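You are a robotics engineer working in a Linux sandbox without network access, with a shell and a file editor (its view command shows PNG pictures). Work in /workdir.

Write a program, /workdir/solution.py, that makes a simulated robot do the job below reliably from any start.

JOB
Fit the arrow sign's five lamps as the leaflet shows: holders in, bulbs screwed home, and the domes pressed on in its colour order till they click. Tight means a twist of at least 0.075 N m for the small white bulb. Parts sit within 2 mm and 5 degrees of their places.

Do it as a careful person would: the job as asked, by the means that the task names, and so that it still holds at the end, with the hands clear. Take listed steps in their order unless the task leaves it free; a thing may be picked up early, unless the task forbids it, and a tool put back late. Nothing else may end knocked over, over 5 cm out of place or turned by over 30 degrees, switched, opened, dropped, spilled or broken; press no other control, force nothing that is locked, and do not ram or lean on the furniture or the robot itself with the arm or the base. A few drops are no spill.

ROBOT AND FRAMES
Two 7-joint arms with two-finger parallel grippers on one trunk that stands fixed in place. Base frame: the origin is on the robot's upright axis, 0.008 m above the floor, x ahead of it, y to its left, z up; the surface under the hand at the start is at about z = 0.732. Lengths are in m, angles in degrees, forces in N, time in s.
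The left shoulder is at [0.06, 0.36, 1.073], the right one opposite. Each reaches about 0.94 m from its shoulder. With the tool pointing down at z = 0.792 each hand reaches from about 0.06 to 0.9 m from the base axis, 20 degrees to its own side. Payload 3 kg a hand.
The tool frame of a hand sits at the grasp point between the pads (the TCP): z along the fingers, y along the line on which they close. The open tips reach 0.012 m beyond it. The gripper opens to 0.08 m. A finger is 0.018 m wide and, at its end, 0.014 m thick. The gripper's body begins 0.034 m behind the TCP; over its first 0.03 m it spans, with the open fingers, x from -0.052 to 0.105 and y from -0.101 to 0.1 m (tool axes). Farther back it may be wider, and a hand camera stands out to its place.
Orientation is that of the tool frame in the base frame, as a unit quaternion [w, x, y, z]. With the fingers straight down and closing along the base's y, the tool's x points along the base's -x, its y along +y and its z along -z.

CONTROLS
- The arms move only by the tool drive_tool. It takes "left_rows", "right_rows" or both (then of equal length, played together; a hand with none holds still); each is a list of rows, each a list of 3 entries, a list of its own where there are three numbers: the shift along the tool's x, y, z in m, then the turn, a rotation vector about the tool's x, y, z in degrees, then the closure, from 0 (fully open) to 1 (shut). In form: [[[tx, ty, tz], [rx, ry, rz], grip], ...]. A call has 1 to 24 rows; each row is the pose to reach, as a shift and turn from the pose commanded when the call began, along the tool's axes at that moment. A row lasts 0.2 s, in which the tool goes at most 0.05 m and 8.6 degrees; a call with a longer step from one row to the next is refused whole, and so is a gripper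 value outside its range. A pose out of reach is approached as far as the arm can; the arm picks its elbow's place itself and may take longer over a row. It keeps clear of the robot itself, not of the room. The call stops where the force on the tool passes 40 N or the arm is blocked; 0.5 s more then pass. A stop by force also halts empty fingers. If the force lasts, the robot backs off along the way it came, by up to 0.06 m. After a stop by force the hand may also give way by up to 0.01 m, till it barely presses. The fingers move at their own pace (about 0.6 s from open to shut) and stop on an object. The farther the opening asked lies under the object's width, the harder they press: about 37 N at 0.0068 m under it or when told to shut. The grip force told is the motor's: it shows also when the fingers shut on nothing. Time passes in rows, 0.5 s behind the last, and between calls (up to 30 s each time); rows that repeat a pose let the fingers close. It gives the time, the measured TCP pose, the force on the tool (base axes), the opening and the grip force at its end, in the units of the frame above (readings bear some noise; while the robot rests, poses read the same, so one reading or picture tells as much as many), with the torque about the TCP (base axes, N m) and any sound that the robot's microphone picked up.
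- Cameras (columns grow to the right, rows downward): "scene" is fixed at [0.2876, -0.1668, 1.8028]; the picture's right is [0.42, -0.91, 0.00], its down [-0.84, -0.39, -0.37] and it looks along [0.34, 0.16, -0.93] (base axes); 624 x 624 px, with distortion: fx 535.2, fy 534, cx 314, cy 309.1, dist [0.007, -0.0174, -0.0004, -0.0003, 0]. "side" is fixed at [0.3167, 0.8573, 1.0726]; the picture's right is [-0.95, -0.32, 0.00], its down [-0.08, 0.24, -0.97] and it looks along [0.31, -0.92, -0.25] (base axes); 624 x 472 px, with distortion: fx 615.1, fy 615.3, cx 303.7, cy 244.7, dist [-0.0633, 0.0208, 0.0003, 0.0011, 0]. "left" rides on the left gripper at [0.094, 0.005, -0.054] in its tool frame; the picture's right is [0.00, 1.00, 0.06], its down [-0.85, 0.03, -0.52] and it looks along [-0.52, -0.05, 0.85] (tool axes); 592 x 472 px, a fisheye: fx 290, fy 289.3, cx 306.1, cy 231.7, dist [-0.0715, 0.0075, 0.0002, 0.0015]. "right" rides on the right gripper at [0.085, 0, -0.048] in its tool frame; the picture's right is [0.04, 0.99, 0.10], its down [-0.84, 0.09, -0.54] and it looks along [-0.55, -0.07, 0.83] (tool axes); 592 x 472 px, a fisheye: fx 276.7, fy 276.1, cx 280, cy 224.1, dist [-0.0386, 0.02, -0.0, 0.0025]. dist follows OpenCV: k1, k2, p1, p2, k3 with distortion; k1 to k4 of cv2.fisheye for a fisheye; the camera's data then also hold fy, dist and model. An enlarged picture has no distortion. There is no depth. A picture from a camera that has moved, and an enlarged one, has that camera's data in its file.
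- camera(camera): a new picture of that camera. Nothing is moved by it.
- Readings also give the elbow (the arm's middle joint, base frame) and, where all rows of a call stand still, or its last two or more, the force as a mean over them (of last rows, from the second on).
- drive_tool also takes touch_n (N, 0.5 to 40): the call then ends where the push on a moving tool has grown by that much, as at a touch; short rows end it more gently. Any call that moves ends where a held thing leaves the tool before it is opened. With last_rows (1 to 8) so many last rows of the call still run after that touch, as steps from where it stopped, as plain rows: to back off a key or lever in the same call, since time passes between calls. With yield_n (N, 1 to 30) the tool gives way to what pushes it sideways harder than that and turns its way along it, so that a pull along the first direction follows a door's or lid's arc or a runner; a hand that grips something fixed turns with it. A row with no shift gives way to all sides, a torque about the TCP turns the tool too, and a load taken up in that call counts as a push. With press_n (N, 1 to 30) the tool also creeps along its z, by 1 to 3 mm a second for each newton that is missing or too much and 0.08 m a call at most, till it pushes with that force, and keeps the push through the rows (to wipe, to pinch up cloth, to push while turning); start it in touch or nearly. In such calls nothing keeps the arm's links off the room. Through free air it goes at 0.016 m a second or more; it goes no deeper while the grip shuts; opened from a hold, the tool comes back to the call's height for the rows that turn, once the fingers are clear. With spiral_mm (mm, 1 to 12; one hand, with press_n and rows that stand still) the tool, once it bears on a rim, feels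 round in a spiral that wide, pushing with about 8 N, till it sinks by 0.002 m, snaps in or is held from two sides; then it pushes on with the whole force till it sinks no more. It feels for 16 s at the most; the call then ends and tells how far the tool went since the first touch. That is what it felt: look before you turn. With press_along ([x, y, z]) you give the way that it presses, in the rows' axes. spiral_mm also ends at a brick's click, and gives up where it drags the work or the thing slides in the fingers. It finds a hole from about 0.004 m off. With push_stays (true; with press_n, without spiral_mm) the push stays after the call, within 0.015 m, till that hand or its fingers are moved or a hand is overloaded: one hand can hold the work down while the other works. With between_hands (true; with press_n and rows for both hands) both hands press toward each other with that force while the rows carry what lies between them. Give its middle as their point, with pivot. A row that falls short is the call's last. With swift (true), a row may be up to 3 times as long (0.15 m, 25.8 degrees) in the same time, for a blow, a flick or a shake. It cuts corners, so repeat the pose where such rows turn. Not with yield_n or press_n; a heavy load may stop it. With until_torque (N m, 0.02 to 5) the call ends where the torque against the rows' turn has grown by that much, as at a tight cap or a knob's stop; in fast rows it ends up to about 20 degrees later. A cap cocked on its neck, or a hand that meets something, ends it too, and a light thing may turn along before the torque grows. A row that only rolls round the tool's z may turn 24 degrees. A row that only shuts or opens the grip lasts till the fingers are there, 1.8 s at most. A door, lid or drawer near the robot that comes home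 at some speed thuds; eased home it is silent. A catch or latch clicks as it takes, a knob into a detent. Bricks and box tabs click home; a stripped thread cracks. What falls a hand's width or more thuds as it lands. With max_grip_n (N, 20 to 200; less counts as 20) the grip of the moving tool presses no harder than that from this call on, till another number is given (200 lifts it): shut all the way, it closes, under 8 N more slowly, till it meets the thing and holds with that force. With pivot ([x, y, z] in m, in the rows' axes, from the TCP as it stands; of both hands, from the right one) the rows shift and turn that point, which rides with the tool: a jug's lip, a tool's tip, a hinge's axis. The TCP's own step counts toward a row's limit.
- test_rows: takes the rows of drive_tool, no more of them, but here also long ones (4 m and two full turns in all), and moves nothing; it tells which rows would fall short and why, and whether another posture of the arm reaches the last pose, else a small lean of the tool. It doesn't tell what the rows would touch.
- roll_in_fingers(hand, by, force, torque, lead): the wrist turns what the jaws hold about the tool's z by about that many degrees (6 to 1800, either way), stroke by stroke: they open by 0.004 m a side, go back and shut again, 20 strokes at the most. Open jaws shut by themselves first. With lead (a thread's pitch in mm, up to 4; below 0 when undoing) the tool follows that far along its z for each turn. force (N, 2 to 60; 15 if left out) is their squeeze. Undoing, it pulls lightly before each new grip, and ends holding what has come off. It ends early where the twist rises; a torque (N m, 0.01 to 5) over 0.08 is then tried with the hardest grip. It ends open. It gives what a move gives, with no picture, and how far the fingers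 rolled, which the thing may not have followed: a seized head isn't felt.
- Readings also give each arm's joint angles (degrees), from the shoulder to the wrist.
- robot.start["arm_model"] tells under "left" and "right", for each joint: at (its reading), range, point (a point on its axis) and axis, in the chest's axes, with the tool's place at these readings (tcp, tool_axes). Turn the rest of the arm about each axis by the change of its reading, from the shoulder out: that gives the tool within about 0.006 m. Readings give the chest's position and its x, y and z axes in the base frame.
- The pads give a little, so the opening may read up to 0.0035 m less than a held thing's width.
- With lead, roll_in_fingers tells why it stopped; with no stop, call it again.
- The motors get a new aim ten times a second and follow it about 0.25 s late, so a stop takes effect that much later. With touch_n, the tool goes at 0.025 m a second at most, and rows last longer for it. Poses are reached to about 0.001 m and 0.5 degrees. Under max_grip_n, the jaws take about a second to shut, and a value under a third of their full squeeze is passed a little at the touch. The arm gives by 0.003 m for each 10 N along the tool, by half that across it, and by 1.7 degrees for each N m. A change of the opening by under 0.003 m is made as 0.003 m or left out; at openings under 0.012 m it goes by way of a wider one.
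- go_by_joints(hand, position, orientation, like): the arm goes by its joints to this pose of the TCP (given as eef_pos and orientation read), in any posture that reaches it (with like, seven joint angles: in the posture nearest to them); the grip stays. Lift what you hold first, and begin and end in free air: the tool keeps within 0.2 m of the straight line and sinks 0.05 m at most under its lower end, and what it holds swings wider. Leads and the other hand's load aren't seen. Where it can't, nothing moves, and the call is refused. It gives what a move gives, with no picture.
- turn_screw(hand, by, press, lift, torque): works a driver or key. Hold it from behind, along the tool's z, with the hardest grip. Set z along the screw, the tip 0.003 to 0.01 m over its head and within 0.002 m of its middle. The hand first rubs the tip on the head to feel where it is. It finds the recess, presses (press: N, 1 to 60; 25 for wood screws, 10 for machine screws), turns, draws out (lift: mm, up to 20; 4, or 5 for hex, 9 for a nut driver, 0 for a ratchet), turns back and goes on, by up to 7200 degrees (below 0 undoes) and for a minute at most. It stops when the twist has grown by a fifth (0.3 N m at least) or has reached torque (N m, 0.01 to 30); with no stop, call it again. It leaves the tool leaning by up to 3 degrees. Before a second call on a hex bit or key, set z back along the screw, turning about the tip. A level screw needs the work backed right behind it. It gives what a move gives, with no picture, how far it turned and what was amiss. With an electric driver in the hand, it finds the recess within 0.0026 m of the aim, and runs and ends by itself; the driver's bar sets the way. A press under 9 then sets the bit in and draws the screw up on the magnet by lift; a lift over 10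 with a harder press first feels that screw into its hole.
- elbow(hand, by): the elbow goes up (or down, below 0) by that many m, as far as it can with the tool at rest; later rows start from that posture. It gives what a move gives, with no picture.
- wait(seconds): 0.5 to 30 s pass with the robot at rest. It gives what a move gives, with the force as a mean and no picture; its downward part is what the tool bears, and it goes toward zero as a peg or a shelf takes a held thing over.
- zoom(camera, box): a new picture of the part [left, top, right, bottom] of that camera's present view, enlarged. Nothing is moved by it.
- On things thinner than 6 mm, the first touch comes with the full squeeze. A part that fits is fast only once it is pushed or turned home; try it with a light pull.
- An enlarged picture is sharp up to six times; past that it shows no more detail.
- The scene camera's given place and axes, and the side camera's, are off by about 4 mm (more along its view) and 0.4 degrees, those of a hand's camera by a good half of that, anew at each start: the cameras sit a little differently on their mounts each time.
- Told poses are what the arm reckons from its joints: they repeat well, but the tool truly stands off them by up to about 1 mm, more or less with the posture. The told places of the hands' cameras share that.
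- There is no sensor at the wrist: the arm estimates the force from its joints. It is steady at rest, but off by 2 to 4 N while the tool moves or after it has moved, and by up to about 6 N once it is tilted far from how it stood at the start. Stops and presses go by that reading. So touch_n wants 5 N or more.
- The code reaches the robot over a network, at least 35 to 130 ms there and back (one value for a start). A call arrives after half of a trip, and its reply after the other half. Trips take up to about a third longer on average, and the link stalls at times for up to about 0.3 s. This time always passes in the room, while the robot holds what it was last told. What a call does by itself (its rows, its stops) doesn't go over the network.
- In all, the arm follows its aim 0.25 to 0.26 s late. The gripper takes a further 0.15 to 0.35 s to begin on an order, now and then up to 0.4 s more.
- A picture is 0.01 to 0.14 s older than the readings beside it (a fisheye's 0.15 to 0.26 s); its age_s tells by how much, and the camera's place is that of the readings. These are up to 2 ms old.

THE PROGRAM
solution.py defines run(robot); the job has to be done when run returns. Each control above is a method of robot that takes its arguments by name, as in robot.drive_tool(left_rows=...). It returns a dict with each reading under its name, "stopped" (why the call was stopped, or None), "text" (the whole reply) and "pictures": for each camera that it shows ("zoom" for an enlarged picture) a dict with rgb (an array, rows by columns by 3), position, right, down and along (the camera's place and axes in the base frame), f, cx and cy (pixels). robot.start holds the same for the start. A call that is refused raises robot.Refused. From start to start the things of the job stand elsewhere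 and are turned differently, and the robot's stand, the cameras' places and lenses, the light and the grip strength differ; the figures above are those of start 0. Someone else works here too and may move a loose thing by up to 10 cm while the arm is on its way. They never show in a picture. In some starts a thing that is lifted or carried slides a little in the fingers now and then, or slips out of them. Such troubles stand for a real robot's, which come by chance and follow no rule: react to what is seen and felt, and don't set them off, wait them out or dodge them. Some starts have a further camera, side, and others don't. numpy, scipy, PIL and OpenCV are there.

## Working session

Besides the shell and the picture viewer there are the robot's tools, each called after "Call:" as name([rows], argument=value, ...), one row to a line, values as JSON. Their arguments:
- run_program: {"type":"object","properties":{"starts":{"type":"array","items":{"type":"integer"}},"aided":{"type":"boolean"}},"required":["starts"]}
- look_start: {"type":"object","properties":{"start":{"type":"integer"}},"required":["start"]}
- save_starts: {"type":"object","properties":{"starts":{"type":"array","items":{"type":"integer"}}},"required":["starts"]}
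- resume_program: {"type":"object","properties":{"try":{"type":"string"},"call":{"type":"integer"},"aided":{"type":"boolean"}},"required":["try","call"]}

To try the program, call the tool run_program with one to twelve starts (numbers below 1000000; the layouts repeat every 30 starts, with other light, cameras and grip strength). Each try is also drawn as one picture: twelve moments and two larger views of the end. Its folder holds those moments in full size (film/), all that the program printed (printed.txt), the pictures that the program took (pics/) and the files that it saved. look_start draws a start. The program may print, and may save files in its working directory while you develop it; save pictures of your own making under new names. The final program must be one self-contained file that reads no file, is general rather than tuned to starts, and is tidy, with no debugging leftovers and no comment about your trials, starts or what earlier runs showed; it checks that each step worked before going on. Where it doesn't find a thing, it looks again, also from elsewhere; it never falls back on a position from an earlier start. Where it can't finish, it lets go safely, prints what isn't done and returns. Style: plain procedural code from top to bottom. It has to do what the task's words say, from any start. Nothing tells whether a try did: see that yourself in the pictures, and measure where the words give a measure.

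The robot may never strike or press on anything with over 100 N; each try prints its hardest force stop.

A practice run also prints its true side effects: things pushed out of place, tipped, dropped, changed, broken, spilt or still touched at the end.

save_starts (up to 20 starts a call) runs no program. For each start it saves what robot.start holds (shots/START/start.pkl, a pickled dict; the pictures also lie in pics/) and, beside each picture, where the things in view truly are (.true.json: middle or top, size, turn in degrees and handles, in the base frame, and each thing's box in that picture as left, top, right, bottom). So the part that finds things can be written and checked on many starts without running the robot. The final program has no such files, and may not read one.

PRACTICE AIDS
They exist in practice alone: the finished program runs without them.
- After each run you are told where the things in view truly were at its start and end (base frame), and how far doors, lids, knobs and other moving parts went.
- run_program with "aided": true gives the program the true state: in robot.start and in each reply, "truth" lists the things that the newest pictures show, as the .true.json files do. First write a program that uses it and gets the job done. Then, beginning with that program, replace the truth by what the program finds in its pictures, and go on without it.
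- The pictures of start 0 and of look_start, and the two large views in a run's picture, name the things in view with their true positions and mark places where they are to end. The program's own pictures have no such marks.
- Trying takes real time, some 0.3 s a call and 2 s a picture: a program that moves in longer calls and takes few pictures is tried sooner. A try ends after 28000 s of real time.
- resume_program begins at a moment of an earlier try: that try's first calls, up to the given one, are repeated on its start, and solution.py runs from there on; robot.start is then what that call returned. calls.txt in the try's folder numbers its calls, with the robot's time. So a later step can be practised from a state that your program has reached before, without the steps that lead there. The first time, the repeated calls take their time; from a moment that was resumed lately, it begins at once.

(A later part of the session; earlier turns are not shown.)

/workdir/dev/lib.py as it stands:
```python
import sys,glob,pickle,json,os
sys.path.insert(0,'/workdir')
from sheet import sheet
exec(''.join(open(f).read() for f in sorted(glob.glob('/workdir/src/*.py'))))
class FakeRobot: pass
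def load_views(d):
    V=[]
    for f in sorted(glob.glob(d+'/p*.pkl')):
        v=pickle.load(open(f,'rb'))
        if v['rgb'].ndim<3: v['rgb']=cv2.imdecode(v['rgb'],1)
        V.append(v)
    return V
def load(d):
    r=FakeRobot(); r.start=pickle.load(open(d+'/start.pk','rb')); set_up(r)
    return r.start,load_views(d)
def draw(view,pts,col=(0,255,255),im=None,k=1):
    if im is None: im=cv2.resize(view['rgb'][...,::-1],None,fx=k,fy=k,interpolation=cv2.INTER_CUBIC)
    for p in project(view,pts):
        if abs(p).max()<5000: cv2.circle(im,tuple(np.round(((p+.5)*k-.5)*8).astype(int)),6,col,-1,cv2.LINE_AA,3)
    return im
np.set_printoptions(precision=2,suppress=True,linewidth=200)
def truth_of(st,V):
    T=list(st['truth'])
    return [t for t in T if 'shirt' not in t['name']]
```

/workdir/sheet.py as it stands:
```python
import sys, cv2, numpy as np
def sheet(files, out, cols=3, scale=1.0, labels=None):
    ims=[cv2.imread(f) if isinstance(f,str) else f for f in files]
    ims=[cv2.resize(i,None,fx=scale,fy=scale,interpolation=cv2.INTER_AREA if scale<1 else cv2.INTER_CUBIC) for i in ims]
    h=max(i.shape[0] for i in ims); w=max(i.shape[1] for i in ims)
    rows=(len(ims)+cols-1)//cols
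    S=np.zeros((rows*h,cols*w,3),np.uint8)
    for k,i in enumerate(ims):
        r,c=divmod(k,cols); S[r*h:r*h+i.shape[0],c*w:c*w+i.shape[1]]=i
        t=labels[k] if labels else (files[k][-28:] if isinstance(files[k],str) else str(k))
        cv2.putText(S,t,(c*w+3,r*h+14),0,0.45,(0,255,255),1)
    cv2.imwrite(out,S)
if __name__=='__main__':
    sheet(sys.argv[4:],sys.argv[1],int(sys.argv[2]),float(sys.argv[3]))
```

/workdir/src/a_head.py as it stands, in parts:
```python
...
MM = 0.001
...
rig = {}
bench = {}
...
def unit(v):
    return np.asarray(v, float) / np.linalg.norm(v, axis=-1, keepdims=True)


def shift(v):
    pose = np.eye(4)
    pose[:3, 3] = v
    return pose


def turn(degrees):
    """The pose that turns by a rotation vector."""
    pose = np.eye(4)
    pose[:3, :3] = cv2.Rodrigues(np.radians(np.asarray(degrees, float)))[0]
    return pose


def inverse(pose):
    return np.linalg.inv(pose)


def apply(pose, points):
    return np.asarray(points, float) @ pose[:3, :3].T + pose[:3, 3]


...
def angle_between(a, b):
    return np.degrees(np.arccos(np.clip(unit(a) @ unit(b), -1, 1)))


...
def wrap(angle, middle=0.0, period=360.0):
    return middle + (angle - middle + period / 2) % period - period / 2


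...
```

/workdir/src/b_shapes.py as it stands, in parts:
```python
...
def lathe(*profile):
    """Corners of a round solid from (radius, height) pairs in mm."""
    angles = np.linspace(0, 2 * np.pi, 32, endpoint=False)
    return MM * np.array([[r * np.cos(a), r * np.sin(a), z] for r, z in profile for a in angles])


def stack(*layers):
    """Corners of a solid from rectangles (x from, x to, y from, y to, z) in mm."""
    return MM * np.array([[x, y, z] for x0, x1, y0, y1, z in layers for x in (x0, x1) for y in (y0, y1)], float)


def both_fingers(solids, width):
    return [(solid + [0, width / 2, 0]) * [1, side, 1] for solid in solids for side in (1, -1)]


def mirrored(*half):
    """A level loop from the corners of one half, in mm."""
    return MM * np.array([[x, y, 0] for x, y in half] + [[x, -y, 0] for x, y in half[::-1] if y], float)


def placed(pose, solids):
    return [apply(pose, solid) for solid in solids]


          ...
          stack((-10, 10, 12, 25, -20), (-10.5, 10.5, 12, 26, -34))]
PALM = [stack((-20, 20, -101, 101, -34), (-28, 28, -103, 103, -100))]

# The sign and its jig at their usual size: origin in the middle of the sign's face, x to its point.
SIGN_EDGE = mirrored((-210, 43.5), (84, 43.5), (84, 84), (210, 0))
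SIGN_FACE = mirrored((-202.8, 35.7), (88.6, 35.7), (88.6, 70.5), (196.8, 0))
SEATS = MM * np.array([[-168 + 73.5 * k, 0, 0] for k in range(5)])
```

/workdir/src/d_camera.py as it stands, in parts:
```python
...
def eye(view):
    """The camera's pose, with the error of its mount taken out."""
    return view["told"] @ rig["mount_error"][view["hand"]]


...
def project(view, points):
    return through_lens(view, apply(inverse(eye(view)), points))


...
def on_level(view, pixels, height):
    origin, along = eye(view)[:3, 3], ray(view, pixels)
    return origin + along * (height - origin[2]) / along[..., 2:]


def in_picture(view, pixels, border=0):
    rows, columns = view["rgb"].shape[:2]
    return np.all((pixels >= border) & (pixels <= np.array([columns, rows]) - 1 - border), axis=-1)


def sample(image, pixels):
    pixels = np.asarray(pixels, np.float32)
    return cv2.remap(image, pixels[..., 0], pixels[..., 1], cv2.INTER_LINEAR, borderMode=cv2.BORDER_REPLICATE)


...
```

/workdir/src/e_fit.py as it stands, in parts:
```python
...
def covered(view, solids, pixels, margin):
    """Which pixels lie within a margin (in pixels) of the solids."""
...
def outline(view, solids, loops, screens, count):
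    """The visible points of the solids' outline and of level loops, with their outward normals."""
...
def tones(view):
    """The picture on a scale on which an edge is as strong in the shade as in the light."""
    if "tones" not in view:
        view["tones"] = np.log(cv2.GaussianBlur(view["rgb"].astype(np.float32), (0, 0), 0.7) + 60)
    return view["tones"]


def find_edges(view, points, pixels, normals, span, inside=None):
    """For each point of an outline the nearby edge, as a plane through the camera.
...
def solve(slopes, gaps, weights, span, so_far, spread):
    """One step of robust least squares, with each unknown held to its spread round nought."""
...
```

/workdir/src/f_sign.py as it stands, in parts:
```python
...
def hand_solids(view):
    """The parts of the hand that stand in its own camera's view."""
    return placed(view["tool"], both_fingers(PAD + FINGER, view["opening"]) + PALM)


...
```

View /workdir/tmp/plans_a.png

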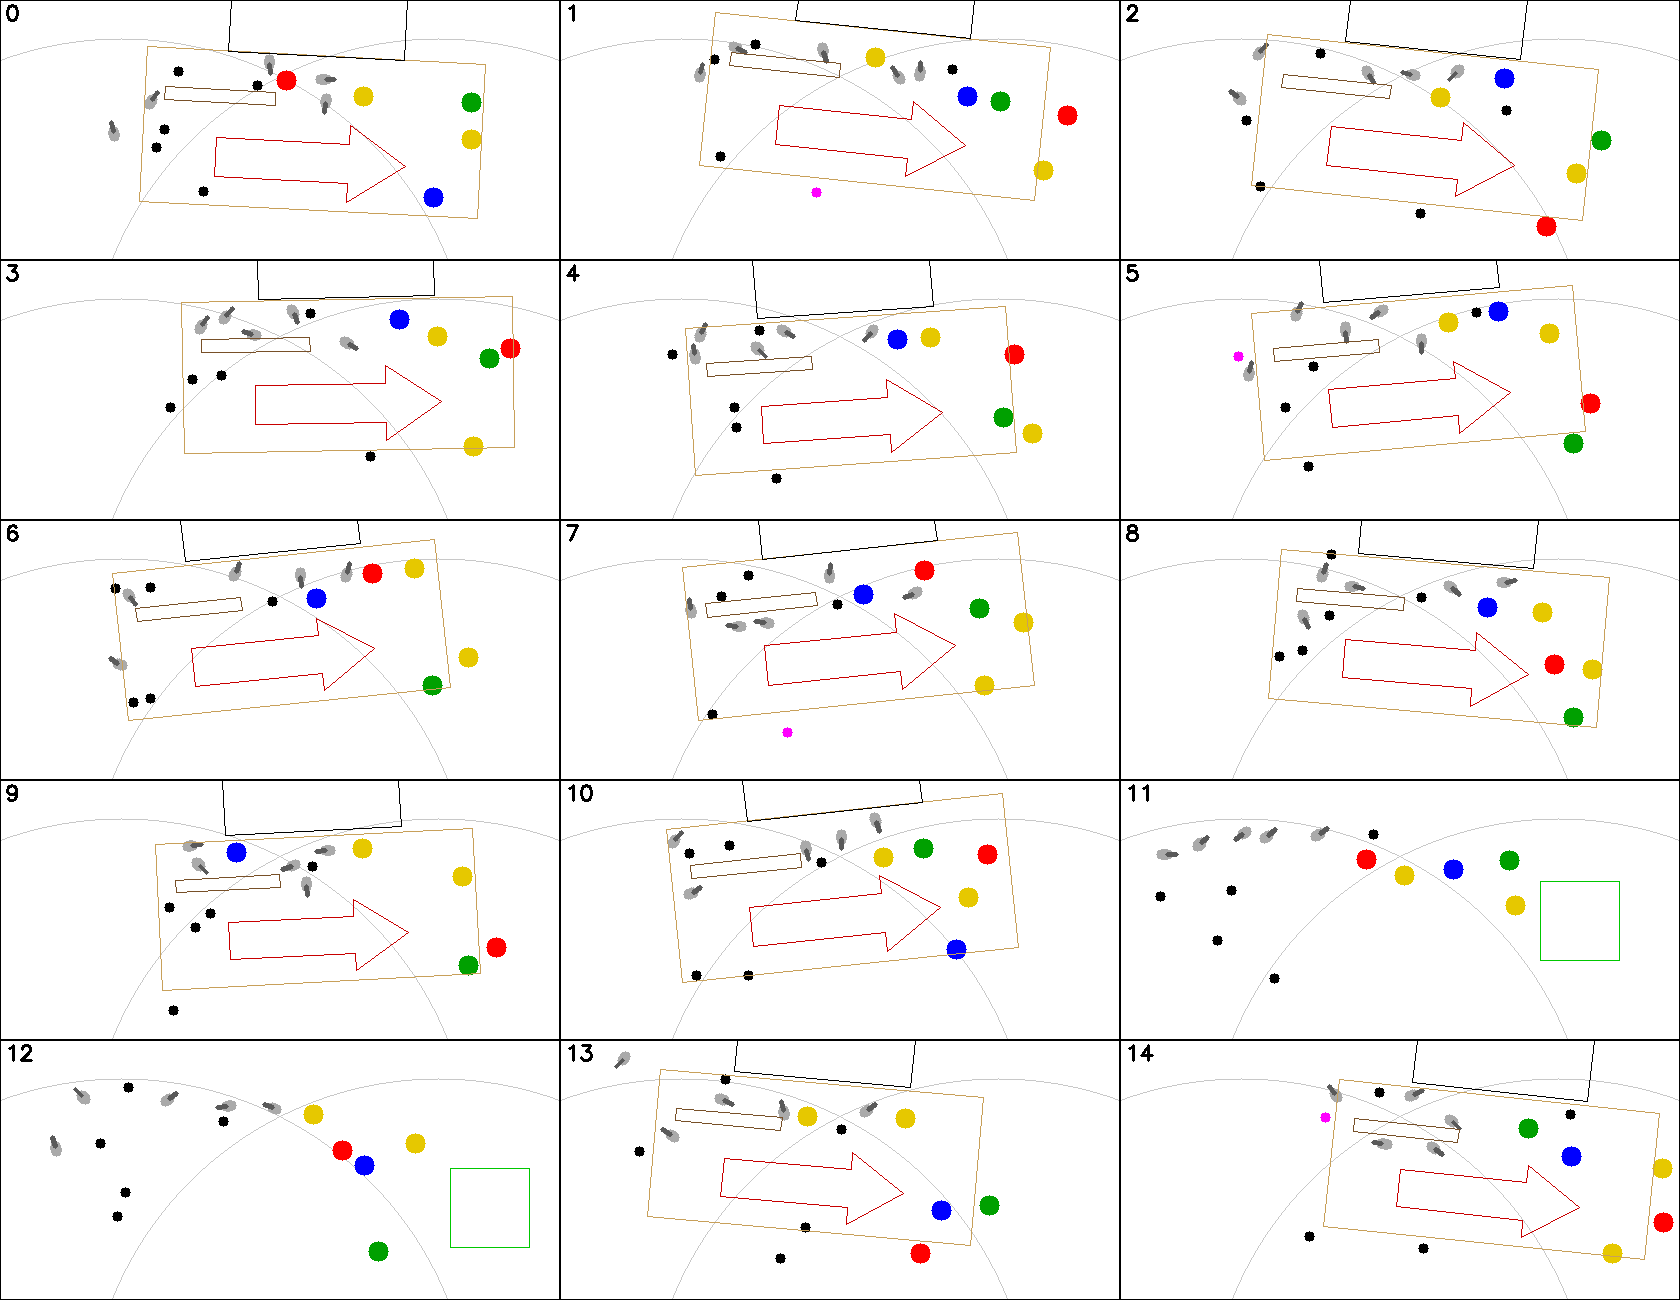

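View /workdir/tmp/plans_b.png

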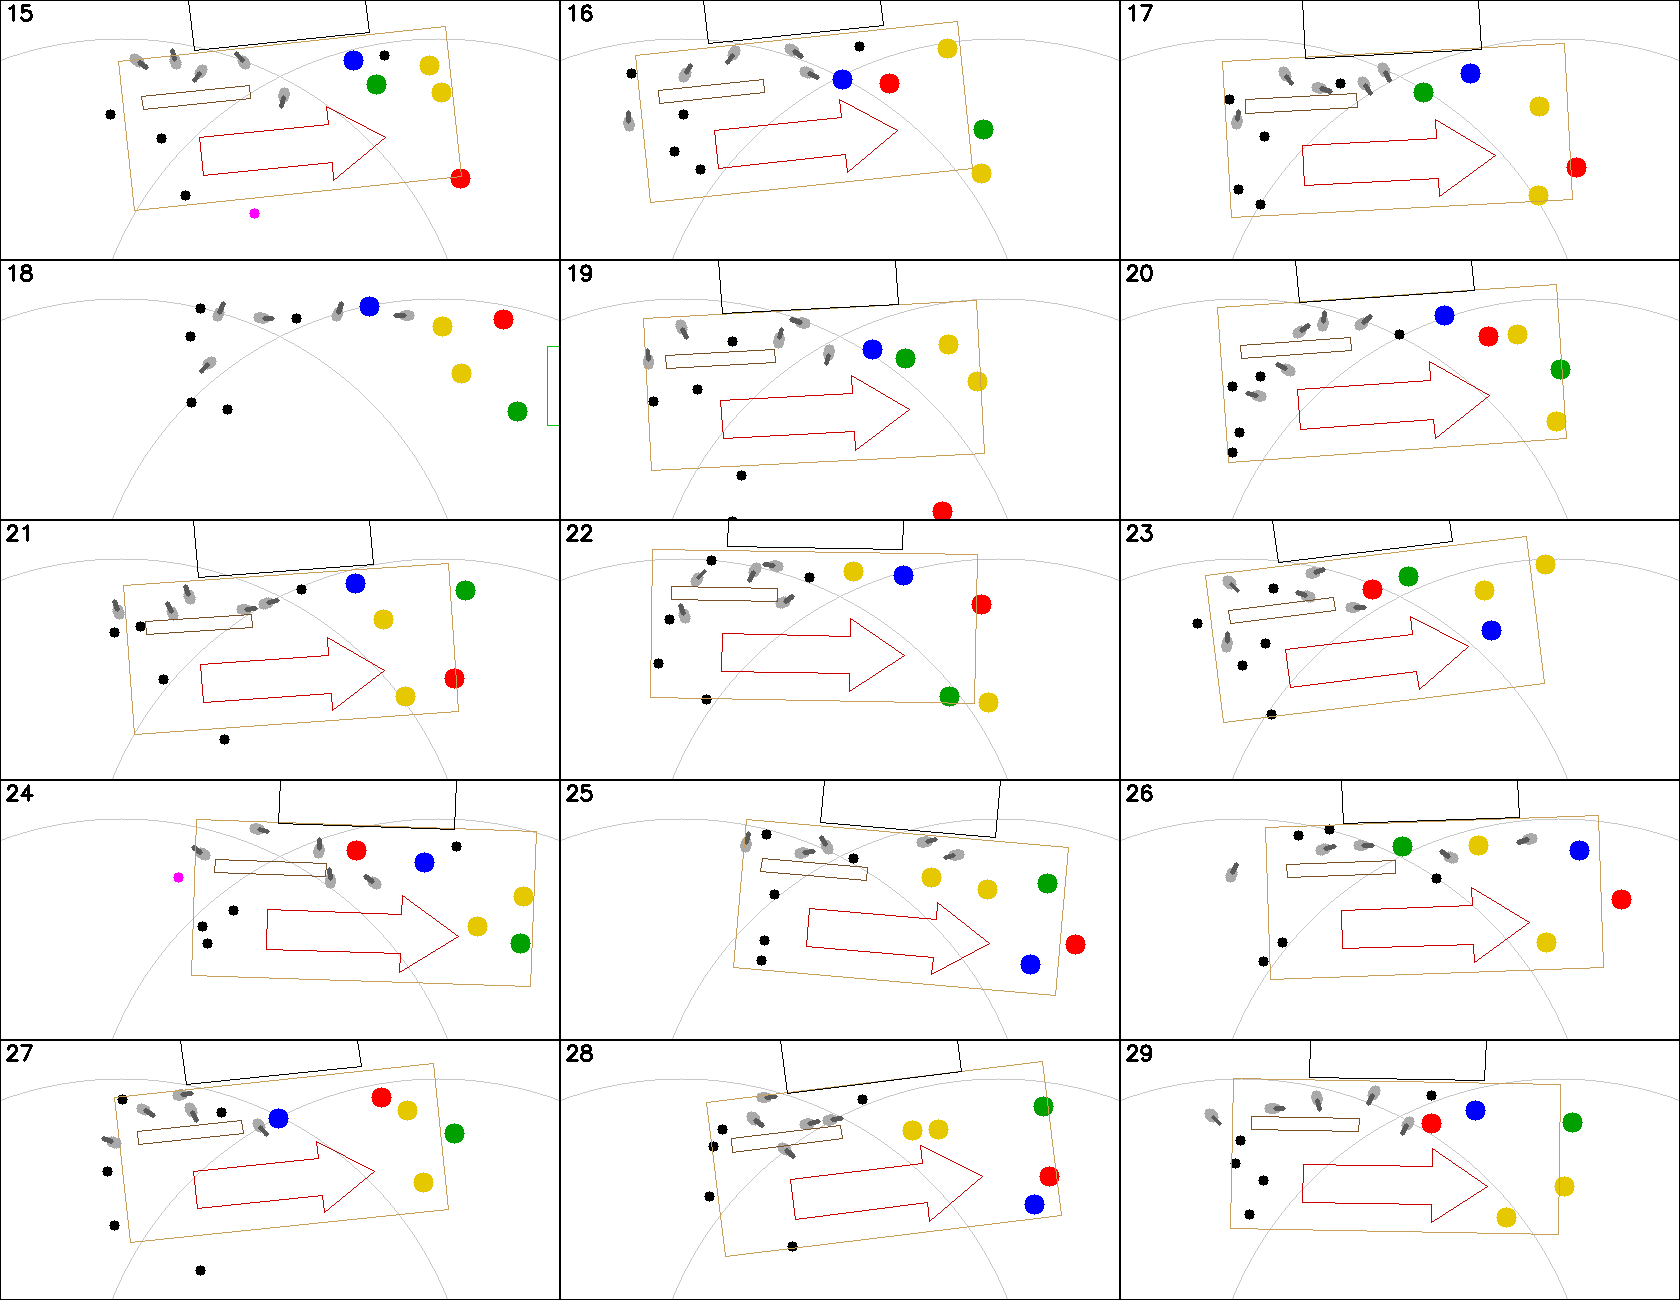

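```bash
cd /workdir && ls runs/004_start0/pics | grep -c png; ls runs/00[5-9]_start0/*.pkl | wc -l; python3 sheet.py tmp/a.png 3 0.9 $(ls runs/004_start0/pics/*zoom.png | head -6)
```

```text
16
32
```

View /workdir/tmp/a.png

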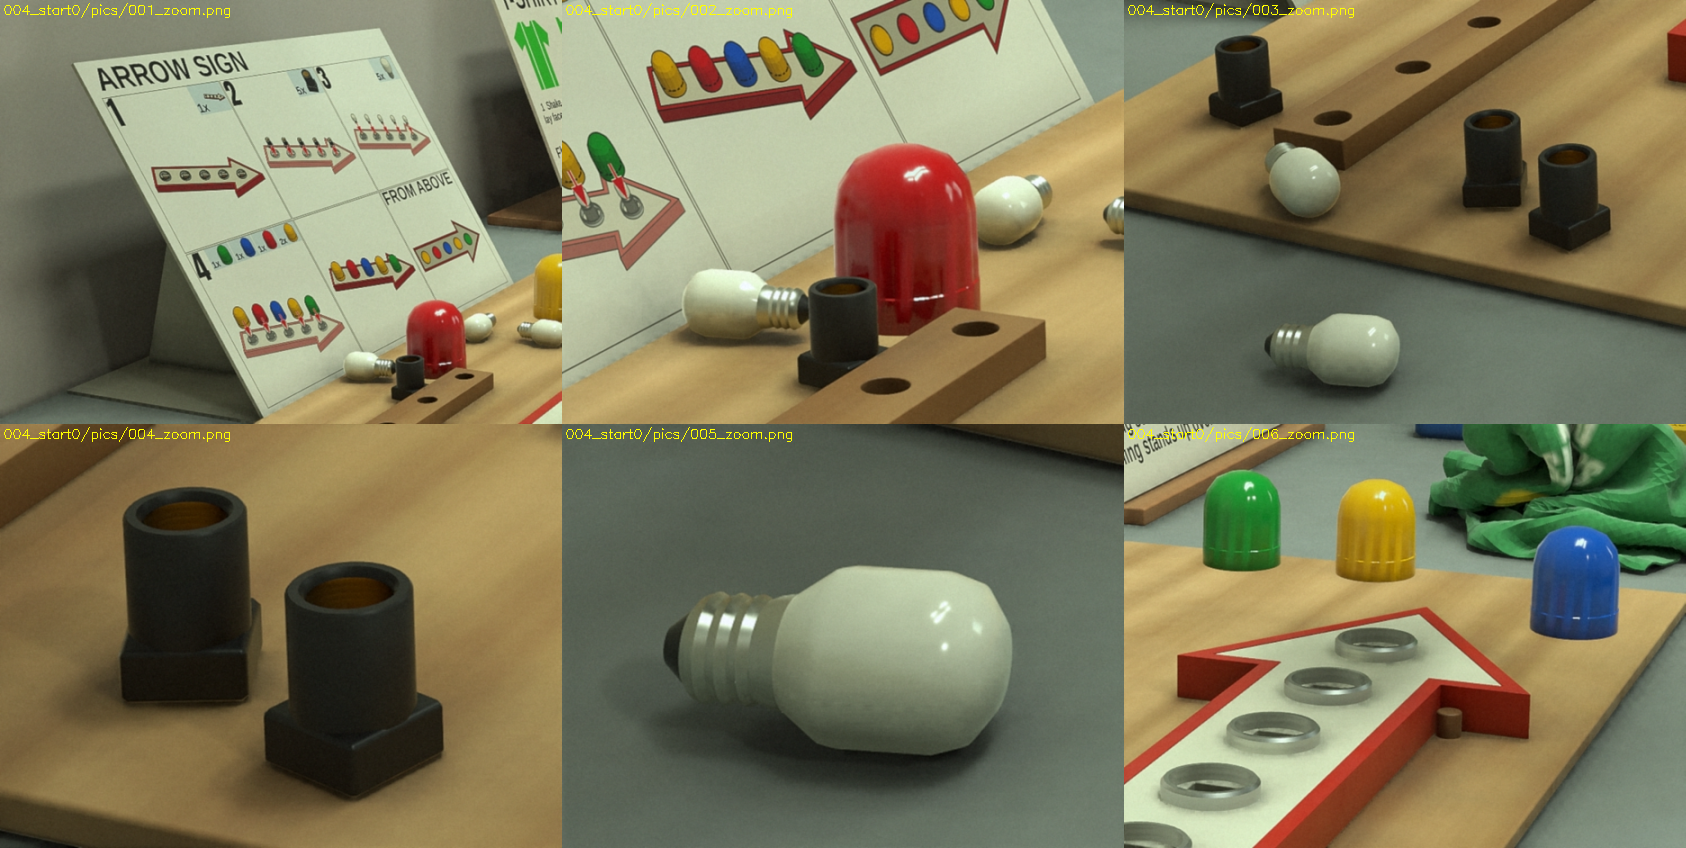

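```bash
cd /workdir && python3 - <<'E'
s=open('src/b_shapes.py').read()
s=s[:s.index("# The sign and its jig")]
s=s.replace('''PALM = [stack((-20, 20, -101, 101, -34), (-28, 28, -103, 103, -100))]
''','''PALM = [stack((-20, 20, -101, 101, -34), (-28, 28, -103, 103, -100))]
FITTINGS = [block(-53, -20, -35, 35, -100, -50), block(20, 112, -24, 24, -100, -34)]
''')
s=s.replace('''def both_fingers(''','''def block(x0, x1, y0, y1, z0, z1):
    return stack((x0, x1, y0, y1, z0), (x0, x1, y0, y1, z1))


def both_fingers(''')
s+='''# The sign and its jig at their usual size: origin in the middle of the sign's face, x to its point.
SIGN_EDGE = mirrored((-210, 43.5), (84, 43.5), (84, 84), (210, 0))
SIGN_FACE = mirrored((-202.8, 35.7), (88.6, 35.7), (88.6, 70.5), (196.8, 0))
SEATS = MM * np.array([[-168 + 73.5 * k, 0, 0] for k in range(5)])
RING = lathe((20.5, 0), (20.5, 6.3))
PEGS = [(-217, 0), (-170, 50.5), (-170, -50.5), (77, 50), (77, -50), (152, 47), (152, -47)]
TABLE_LEVEL = -29.8 * MM
JIG = [block(-373, 373, -106, 235, -29.8, -21.3), block(-329, -85, 120, 150, -21.3, -9.3),
       block(-210, 84, -43.5, 43.5, -21.3, 0), SIGN_EDGE[2:5]]
JIG += [lathe((6, -6)) + MM * np.array([x, y, 0]) for x, y in PEGS] + [RING + seat for seat in SEATS]
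LEAFLET_FOOT, LEAFLET_HALF_WIDTH, LEAFLET_SLOPE = 241 * MM, 205 * MM, 1.43

# The parts at their usual size.
SHAPES = {
    "holder": [np.r_[block(-10.4, 10.4, -9.7, 9.7, 0.2, 10), block(-9.7, 9.7, -10.4, 10.4, 0.2, 10)],
               lathe((9.9, 10), (9.9, 29.2), (9.5, 29.6))],
    "bulb": [lathe((2.6, 0), (5, 2.6), (6.4, 4.5), (6.4, 14.3)),
             lathe((6.4, 14.3), (9, 18), (10.5, 21.3), (10.5, 34), (8, 38.2), (4.3, 40.3), (0.5, 41))],
    "dome": [lathe((22.9, 0), (22.9, 7), (22, 35.8), (21.3, 40.6), (19, 45.1), (15.6, 49), (11, 52),
                   (5.7, 53.8), (0.5, 54.4))],
}


'''
open('src/b_shapes.py','w').write(s)
E
cat > src/g_parts.py <<'E'
# ---------------------------------------------------------------- the bench as a height map

MAP_REACH = 170


def shape_of(kind):
    return [solid * bench["size"] for solid in SHAPES[kind]]


def length_of(kind):
    return SHAPES[kind][-1][:, 2].max() * bench["size"]


def solids_of(part):
    return placed(part["pose"], shape_of(part["kind"]))


def middle_of(part):
    return apply(part["pose"], Z * length_of(part["kind"]) / 2)


def others(part):
    return [other for other in bench["parts"] if other is not part]


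def relief(centre, parts):
    """Heights round a point, in cells of a millimetre: table, jig, leaflet and the given parts."""
    origin = np.r_[centre[:2] - MAP_REACH * MM, 0]
    steps = np.arange(2 * MAP_REACH + 1, dtype=np.float32) * MM
    back = inverse(bench["jig"])
    along, across = (row[0] * steps + row[1] * steps[:, None] + row @ np.r_[origin, 1] for row in back[:2])
    leaflet = np.maximum(across - LEAFLET_FOOT, 0) * LEAFLET_SLOPE * (abs(along) < LEAFLET_HALF_WIDTH)
    heights = np.float32(bench["table"] + leaflet)
    solids = placed(bench["jig"], [solid * bench["size"] for solid in JIG])
    solids += [solid for part in parts for solid in solids_of(part)]
    for solid in sorted(solids, key=lambda s: s[:, 2].max()):
        cells = np.int32(np.round((solid - origin)[:, :2] / MM))
        cv2.fillConvexPoly(heights, cv2.convexHull(cells), float(solid[:, 2].max()))
    return origin, heights


def height_over(ground, points):
    origin, heights = ground
    cells = np.clip(np.int32((points[..., :2] - origin[:2]) / MM + 0.5), 0, len(heights) - 1)
    return points[..., 2] - heights[cells[..., 1], cells[..., 0]]


def settled(kind, pose, ground):
    """The pose at the height at which the part touches the ground."""
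    return shift(-Z * height_over(ground, apply(pose, np.concatenate(shape_of(kind)))).min()) @ pose


# ---------------------------------------------------------------- finding the parts

UPRIGHT, LYING, INVERTED = np.eye(4), turn(Y * 90), turn(Y * 180)
POSTURES = {"holder": [(UPRIGHT, range(0, 90, 15)), (LYING, range(0, 360, 15)), (INVERTED, range(0, 90, 15))],
            "bulb": [(LYING, range(0, 360, 15)), (UPRIGHT, [0])],
            "dome": [(UPRIGHT, [0]), (LYING, range(0, 360, 20))]}
HUES = {"red": 357, "yellow": 43, "green": 130, "blue": 220}
RESTING = np.array([10 * MM, 10 * MM, 3 * MM, 6, 6, 30])


def part_outline(view, part, ground, count=48):
    """The points of a part's outline that neither a hand nor anything on the bench hides."""
    points, pixels, normals = outline(view, solids_of(part), [], view["hands"], count)
    sight = points[:, None] + unit(eye(view)[:3, 3] - points)[:, None] * MM * np.arange(6, 90, 4)[:, None]
    free = height_over(ground, sight).min(axis=1) > 0
    return points[free], pixels[free], normals[free]


def fit(part, views, ground, spread=RESTING, axes=np.eye(3), spans=(3, 2, 1.5, 1, 0.7, 0.5)):
    """The part with its pose fitted to the views; spread is how far it may shift and turn along the axes."""
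    middle, unknowns, fitted = middle_of(part), np.zeros(6), dict(part)
    for span in MM * np.array(spans):
        rows = []
        for view in views:
            points, pixels, normals = part_outline(view, fitted, ground)
            if len(points) > 8:
                planes, gaps, clear = find_edges(view, points, pixels, normals, span)
                slopes = np.c_[planes @ axes, np.radians(np.cross(points - middle_of(fitted), planes)) @ axes]
                rows.append((slopes, gaps, clear / (0.4 * MM) ** 2))
        if rows:
            unknowns += solve(*(np.concatenate(r) for r in zip(*rows)), span, unknowns, spread)
        fitted["pose"] = shift(middle + axes @ unknowns[:3]) @ turn(axes @ unknowns[3:]) @ shift(-middle) @ part["pose"]
    return fitted


def grain(view):
    """The direction of the edge at each pixel, as a doubled angle whose length fades with the contrast."""
    if "grain" not in view:
        right, down = (cv2.Sobel(tones(view), cv2.CV_32F, *order, scale=1 / 8) for order in ((1, 0), (0, 1)))
        sums = np.dstack([p.sum(axis=2) for p in (right ** 2 - down ** 2, 2 * right * down, right ** 2 + down ** 2)])
        sums = cv2.GaussianBlur(sums, (0, 0), 0.6)
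        view["grain"] = sums[..., :2] / (sums[..., 2:] + 6 * np.median(sums[..., 2]) + 0.015 ** 2)
    return view["grain"]


def edge_match(view, pixels, normals):
    doubled = np.c_[normals[:, 0] ** 2 - normals[:, 1] ** 2, 2 * normals[:, 0] * normals[:, 1]]
    return np.einsum("spk,pk->s", sample(grain(view), pixels), doubled) / len(normals)


def mark_of(view, kind):
    """The quality in which a kind of part stands out: darkness, whiteness or colour."""
    if kind not in view:
        most, least = tones(view).max(axis=2), tones(view).min(axis=2)
        view.update(holder=-most, bulb=least, dome=most - least)
    return view[kind]


def support(part, views, ground):
    """For each view that shows enough of the part's place, how well its outline is there (0 to 1)."""
    scores = []
    for view in views:
        if in_picture(view, project(view, np.concatenate(solids_of(part)))).mean() > 0.8:
            points, pixels, normals = part_outline(view, part, ground)
            if len(points) >= 24:
                scores.append(edge_match(view, pixels[None], normals)[0])
    return scores


def colour_name(rgb):
    hue, saturation, _ = cv2.cvtColor(np.float32([[rgb]]), cv2.COLOR_RGB2HSV)[0, 0]
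    return min(HUES, key=lambda name: abs(wrap(hue - HUES[name]))) if saturation > 0.4 else None


def blobs(view, kind):
    """Places on the bench where something of about the part's size stands out as it would."""
    width = 2 * shape_of(kind)[-1][:, 0].max()
    height, cell = bench["table"] + 6 * MM + width / 2, width / 14
    steps = np.arange(-0.36, 0.36, cell)
    centre = on_level(view, [view["cx"], view["cy"]], height)
    points = centre + np.stack(np.meshgrid(steps, steps, [0]), axis=-1)[:, :, 0]
    pixels = project(view, points)
    plan = cv2.medianBlur(sample(mark_of(view, kind), pixels), 5)
    narrow, wide = (cv2.morphologyEx(plan, cv2.MORPH_OPEN, cv2.getStructuringElement(cv2.MORPH_ELLIPSE, (n, n)))
                    for n in (7, 27))
    excess = cv2.GaussianBlur(narrow - wide, (0, 0), 4)
    peaks = (excess == cv2.dilate(excess, np.ones((9, 9)))) & in_picture(view, pixels, 10)
    peaks &= excess > {"holder": 0.15, "bulb": 0.035, "dome": 0.12}[kind]
    return points[peaks][np.argsort(-excess[peaks])][:16]


def guesses(view, kind, place):
    """For each posture, the resting pose near a blob whose outline matches the view best."""
    floor, ground, length = relief(place, []), relief(place, bench["parts"]), length_of(kind)
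    steps = np.linspace(-0.27, 0.27, 19) * length
    offsets = np.stack(np.meshgrid(steps, steps, [0]), axis=-1).reshape(-1, 3)
    level = place[2] - np.median(height_over(floor, place + offsets))
    found = []
    for posture, yaws in POSTURES[kind]:
        rest = posture @ shift(-Z * length / 2)
        height = level - apply(rest, np.concatenate(shape_of(kind)))[:, 2].min()
        middle = on_level(view, project(view, place), height)
        moves = project(view, middle + offsets) - project(view, middle)
        best = (0.55, None)
        for yaw in yaws:
            part = dict(kind=kind, colour=None, seat=None, pose=shift(middle) @ turn(Z * yaw) @ rest)
            points, pixels, normals = part_outline(view, part, ground, 36)
            if len(points) >= 20:
                scores = edge_match(view, pixels + moves[:, None], normals)
                if scores.max() > best[0]:
                    best = (scores.max(), dict(part, pose=shift(offsets[scores.argmax()]) @ part["pose"]))
        found += [best[1]] if best[1] else []
    return found, ground


def discover(views):
    """Add the parts that the views show and that are not known yet."""
    for kind in ("dome", "holder", "bulb"):
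        for view in views:
            for place in blobs(view, kind):
                known = [solid for part in bench["parts"] for solid in solids_of(part)]
                if covered(view, known + view["hands"], project(view, place[None]), 1)[0]:
                    continue
                found, ground = guesses(view, kind, place)
                showing = [v for v in views if in_picture(v, project(v, place), 10)]
                found = [fit(part, showing, ground, spans=(5, 4, 3, 2, 1.5, 1)) for part in found]
                scores = [np.mean(support(part, showing, ground) or [0]) for part in found]
                LOG.append((kind, view, place, found, scores))
                if found and max(scores) > 0.72:
                    part = found[np.argmax(scores)]
                    if kind == "dome":
                        inside = project(view, middle_of(part) + (solids_of(part)[0] - middle_of(part)) / 2)
                        part["colour"] = colour_name(np.median(sample(view["rgb"], inside[None])[0], axis=0))
                    part["score"] = (sorted(scores), len(showing))
                    bench["parts"].append(part)


E
cat > dev/t2.py <<'E'
exec(open('dev/lib.py').read())
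import time
for s in sys.argv[1:]:
    d=f'runs/010_start{s}'; st,V=load(d); b,rig['mount_error']=pickle.load(open(d+'/cal.pk','rb')); bench.update(b)
    bench.update(jig=bench['sign'],parts=[],table=bench['sign'][2,3]+TABLE_LEVEL*bench['size'])
    for v in V: v['hands']=hand_solids(v)
    S=[v for v in V if 'model' not in v and v['id'] not in (0,1,13,14,9,22)]
    LOG=[]; t0=time.time(); discover(S); print('start',s,len(bench['parts']),len(LOG),round(time.time()-t0,1))
    T=[t for t in truth_of(st,V) if 'sign' not in t['name']]
    for p in bench['parts']:
        t=min(T,key=lambda t:np.linalg.norm(middle_of(p)-t['centre'])); e=(middle_of(p)-t['centre'])/MM; tl=angle_between(p['pose'][:3,2],Z)
        ok=np.linalg.norm(e)<15 and p['kind'] in t['name'] and (p['colour'] or '') in t['name']; t['seen']=t.get('seen') or ok
        if not ok or np.linalg.norm(e)>2.5 or abs(tl-t['tilt'])>5 or p['score'][0][-1]<.8: print('  ','ok ' if ok else 'BAD',p['kind'],p['colour'],e,round(tl),t['tilt'],np.round(p['score'][0],2),p['score'][1])
    for t in T:
        if not t.get('seen'): print('   MISSED',t['name'],t['centre'],t['tilt'],[np.round(l[4],2) for l in LOG if l[0] in t['name'] and np.linalg.norm(l[2]-t['centre'])<.03])
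    print('   false',np.round(sorted([max(l[4]) for l in LOG if l[4] and not any(l[0] in t['name'] and np.linalg.norm(l[2]-t['centre'])<.03 for t in T)])[-4:],2))
    ims=[]
    for v in S:
        im=v['rgb'][...,::-1].copy()
        for p in bench['parts']:
            if in_picture(v,project(v,middle_of(p))): draw(v,part_outline(v,p,relief(middle_of(p),others(p)),24)[0],im=im)
        ims.append(im)
    sheet(ims,f'tmp/d{s}.png',4,.8)
E
python3 dev/t2.py 5 30 1 2 11 & python3 dev/t2.py 13 14 19 25 28 > tmp/o2.txt; wait; cat tmp/o2.txt
```

```text
start 5 14 362 20.2
   ok  dome green [ 0.1  -1.58 -4.6 ] 13 13 [0.89] 2
   ok  bulb None [ 0.24  0.25 -0.63] 91 90 [0.35 0.8 ] 3
   ok  bulb None [-0.18 -0.78  0.37] 89 90 [0.73] 3
   ok  bulb None [ 0.62 -0.67 -1.49] 86 90 [0.43 0.78] 3
   MISSED small white bulb [0.695, 0.342, 0.76] 90 [array([0.65, 0.68]), array([0.64]), array([0.66]), array([0.66, 0.37])]
   MISSED small white bulb [0.831, 0.232, 0.767] 72 [array([], dtype=float64), array([0.72, 0.56]), array([0.71])]
   false [0.35 0.38 0.4  0.4 ]
start 30 14 364 20.5
   ok  bulb None [-11.37  -2.82  -1.79] 6 90 [0.69 0.73] 3
   ok  bulb None [-0.21  0.34  0.35] 90 90 [0.73] 6
   ok  bulb None [ 0.07 -1.08 -0.7 ] 90 90 [0.69 0.79] 2
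   MISSED small white bulb [0.768, -0.105, 0.752] 90 [array([0.7 , 0.64]), array([], dtype=float64), array([0.7 , 0.47]), array([0.69])]
   false [0.45 0.46 0.49 0.61]
start 1 13 376 20.7
   ok  dome green [ 0.38  1.02 -2.87] 1 0 [0.95] 2
   ok  bulb None [-0.37  0.56  0.57] 90 90 [0.19 0.76] 3
   ok  bulb None [0.07 0.1  0.71] 90 90 [0.78] 3
   ok  bulb None [-0.57  0.1   1.93] 94 90 [0.78] 2
   MISSED small white bulb [0.828, 0.037, 0.75] 90 [array([0.66, 0.51]), array([0.65, 0.15]), array([0.69, 0.21])]
   MISSED small white bulb [0.777, -0.13, 0.75] 90 [array([0.71]), array([0.71, 0.55]), array([0.71, 0.5 ])]
   false [0.33 0.35 0.45 0.56]
start 2 12 355 18.8
   ok  dome yellow [-1.13  1.42 -2.07] 3 0 [0.79] 3
   ok  dome red [-1.51  0.17 -3.67] 0 0 [0.92] 2
   ok  dome yellow [-1.21 -0.17 -3.72] 2 0 [0.39 0.85] 2
   ok  holder None [-2.15  1.18 -1.35] 6 0 [0.33 0.46 0.83] 4
   ok  holder None [-2.07  0.77 -2.75] 3 0 [0.42 0.62 0.82] 2
   ok  holder None [-1.45  1.74 -2.22] 4 0 [0.45 0.54 0.86] 3
   ok  holder None [-1.75  1.25 -2.2 ] 7 0 [0.69 0.8 ] 4
   ok  bulb None [-0.2   1.38 -1.88] 88 90 [0.36 0.74] 3
   MISSED small white bulb [0.831, 0.316, 0.758] 58 [array([0.66]), array([0.67])]
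   MISSED small white bulb [0.728, 0.37, 0.754] 90 [array([0.69]), array([0.69, 0.56]), array([0.69, 0.53])]
   MISSED small white bulb [0.779, -0.024, 0.762] 90 [array([0.71, 0.4 ]), array([0.71]), array([0.71, 0.57])]
   MISSED small white bulb [0.781, -0.126, 0.762] 90 [array([0.69, 0.5 ]), array([0.68, 0.41]), array([0.69])]
   false [0.43 0.44 0.5  0.53]
start 11 15 370 20.3
   ok  holder None [-1.55 -0.49  0.71] 5 0 [0.29 0.51 0.85] 3
   ok  bulb None [-0.29  0.1  -0.47] 90 90 [0.75] 3
   ok  bulb None [-0.88  0.08 -1.07] 89 90 [0.74] 3
   ok  bulb None [-0.36 -0.4  -0.51] 89 90 [0.74] 4
   ok  bulb None [-7.73  7.18  2.64] 14 77 [0.65 0.72] 2
   BAD bulb None [ 0.5   2.45 -3.05] 15 0 [0.73] 7
   MISSED small white bulb [0.824, 0.358, 0.758] 90 [array([0.64]), array([0.68, 0.38]), array([0.68, 0.19])]
   false [0.32 0.34 0.35 0.73]
start 13 14 370 19.7
   ok  dome yellow [-2.08  0.72 -1.64] 5 0 [0.84] 3
   ok  dome green [-3.1   0.37  0.32] 3 0 [0.48 0.96] 3
   ok  dome yellow [-1.33 -1.94 -2.95] 3 0 [0.83] 3
   ok  holder None [-0.39 -0.49 -3.37] 1 0 [0.36 0.43 0.88] 5
   ok  holder None [-1.12 -0.42 -2.4 ] 2 0 [0.45 0.52 0.83] 3
   ok  holder None [-1.36 -0.85 -2.4 ] 4 0 [0.54 0.57 0.88] 3
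   ok  holder None [ 0.57  1.21 -4.16] 4 0 [0.39 0.46 0.86] 3
   ok  bulb None [-1.89  0.85 -0.43] 78 90 [0.72] 6
   ok  bulb None [-1.12  1.04 -1.84] 81 89 [0.44 0.74] 3
   ok  bulb None [-0.59  1.14 -1.9 ] 89 90 [0.75] 3
   MISSED small white bulb [0.79, -0.065, 0.755] 90 [array([0.7 , 0.42]), array([0.69, 0.49]), array([0.69])]
   false [0.45 0.46 0.48 0.5 ]
start 14 14 369 19.6
   ok  dome red [-2.    0.05 -1.67] 2 0 [0.56 0.95] 2
   ok  dome blue [-1.63 -0.83 -1.99] 2 0 [0.42 0.96] 6
   ok  holder None [-0.33 -0.67 -3.43] 4 0 [0.42 0.47 0.86] 3
   ok  holder None [-0.61  0.6  -4.39] 89 91 [0.81] 2
   ok  bulb None [-0.71 -0.16 -0.4 ] 89 90 [0.75] 7
   ok  bulb None [-0.72 -0.59 -0.51] 86 90 [0.72] 6
   ok  bulb None [-0.47  0.14 -1.  ] 89 90 [0.75] 3
   ok  bulb None [ 0.12  0.58 -2.61] 104 105 [0.76] 2
   MISSED small white bulb [0.825, -0.032, 0.757] 90 [array([0.71]), array([0.72, 0.43]), array([0.72, 0.28]), array([], dtype=float64), array([0.71])]
   false [0.38 0.4  0.42 0.63]
start 19 15 366 19.2
   ok  dome red [-0.37 -0.02 -2.75] 2 0 [0.92] 2
   ok  holder None [-0.74 -0.03  3.33] 1 0 [0.39 0.54 0.86] 2
   ok  holder None [-0.6   0.52  2.43] 1 0 [0.38 0.86] 2
   ok  holder None [ 0.02  0.9  -3.15] 1 0 [0.89] 2
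   ok  bulb None [-0.05  0.61 -1.42] 92 90 [0.74] 3
   ok  bulb None [ 0.17  1.   -1.05] 90 90 [0.52 0.75] 3
   ok  bulb None [-0.5  -0.11  0.48] 91 90 [0.75] 3
   ok  bulb None [ 0.18  0.49 -0.37] 91 90 [0.51 0.79] 3
   ok  bulb None [-1.2  -0.18  3.74] 92 90 [0.8] 2
   false [0.42 0.43 0.48 0.55]
start 25 13 371 19.4
   ok  dome green [-0.63 -2.27 -1.17] 3 0 [0.47 0.91] 3
   ok  holder None [ 1.21 -0.8  -2.71] 3 0 [0.45 0.52 0.85] 4
   ok  holder None [ 0.64  0.69 -1.47] 8 0 [0.35 0.55 0.8 ] 5
   ok  holder None [ 0.57  0.27 -0.98] 6 0 [0.46 0.56 0.82] 3
   ok  bulb None [ 1.34 -0.91 -1.73] 83 90 [0.77] 3
   ok  bulb None [ 1.07  0.6  -1.55] 90 90 [0.24 0.72] 3
   ok  bulb None [-6.83 -6.09  3.75] 8 67 [0.76] 2
   MISSED small white bulb [0.783, 0.08, 0.755] 90 [array([0.63]), array([0.63, 0.4 ]), array([0.63]), array([], dtype=float64)]
   MISSED small white bulb [0.777, -0.259, 0.755] 90 [array([0.69, 0.38]), array([0.69, 0.49]), array([0.7 , 0.48])]
   false [0.4  0.42 0.42 0.58]
start 28 14 361 18.3
   ok  dome green [ 1.49  0.04 -4.19] 1 0 [0.45 0.94] 2
   ok  holder None [-0.31 -0.14  1.63] 4 0 [0.46 0.58 0.76] 2
   ok  bulb None [-0.15  0.48  0.91] 1 0 [0.48 0.78] 3
   ok  bulb None [-0.1  -0.14 -1.93] 89 90 [0.73] 3
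   ok  bulb None [-1.03  0.34 -1.08] 83 90 [0.6  0.73] 3
   BAD bulb None [16.71 -6.53 -5.48] 15 0 [0.07 0.76] 5
   MISSED small white bulb [0.818, 0.167, 0.76] 90 [array([0.63]), array([0.68])]
   MISSED small white bulb [0.758, 0.069, 0.76] 90 [array([0.67]), array([0.68, 0.68])]
   false [0.35 0.4  0.47 0.76]
```

```bash
cd /workdir && cat > dev/t3.py <<'E'
exec(open('dev/lib.py').read())
ims=[]
for s in sys.argv[1:]:
    d=f'runs/010_start{s}'; st,V=load(d); b,rig['mount_error']=pickle.load(open(d+'/cal.pk','rb')); bench.update(b)
    bench.update(jig=bench['sign'],parts=[],table=bench['sign'][2,3]+TABLE_LEVEL*bench['size'])
    for v in V: v['hands']=hand_solids(v)
    S=[v for v in V if 'model' not in v and v['id'] not in (0,1,13,14,9,22)]
    for t in [t for t in truth_of(st,V) if 'bulb' in t['name']]:
        p=dict(kind='bulb',pose=shift(t['centre'])@turn(Z*(t['yaw']+90))@turn(Y*t['tilt'])@shift(-Z*length_of('bulb')/2))
        g=relief(middle_of(p),[]); sh=[v for v in S if in_picture(v,project(v,middle_of(p)),40)]
        p=fit(p,sh,g)
        for v in sh[:2]:
            pts,px,nn=part_outline(v,p,g); c=((project(v,middle_of(p))+.5)*3).astype(int)
            im=draw(v,pts,k=3)[c[1]-110:c[1]+110,c[0]-110:c[0]+110].copy(); cv2.putText(im,f"{edge_match(v,px[None],nn)[0]:.2f}",(3,14),0,.5,(255,255,255)); ims.append(im)
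sheet(ims,'tmp/a.png',8,1)
E
python3 dev/t3.py 5 2 25
```

```text
(no output)
```

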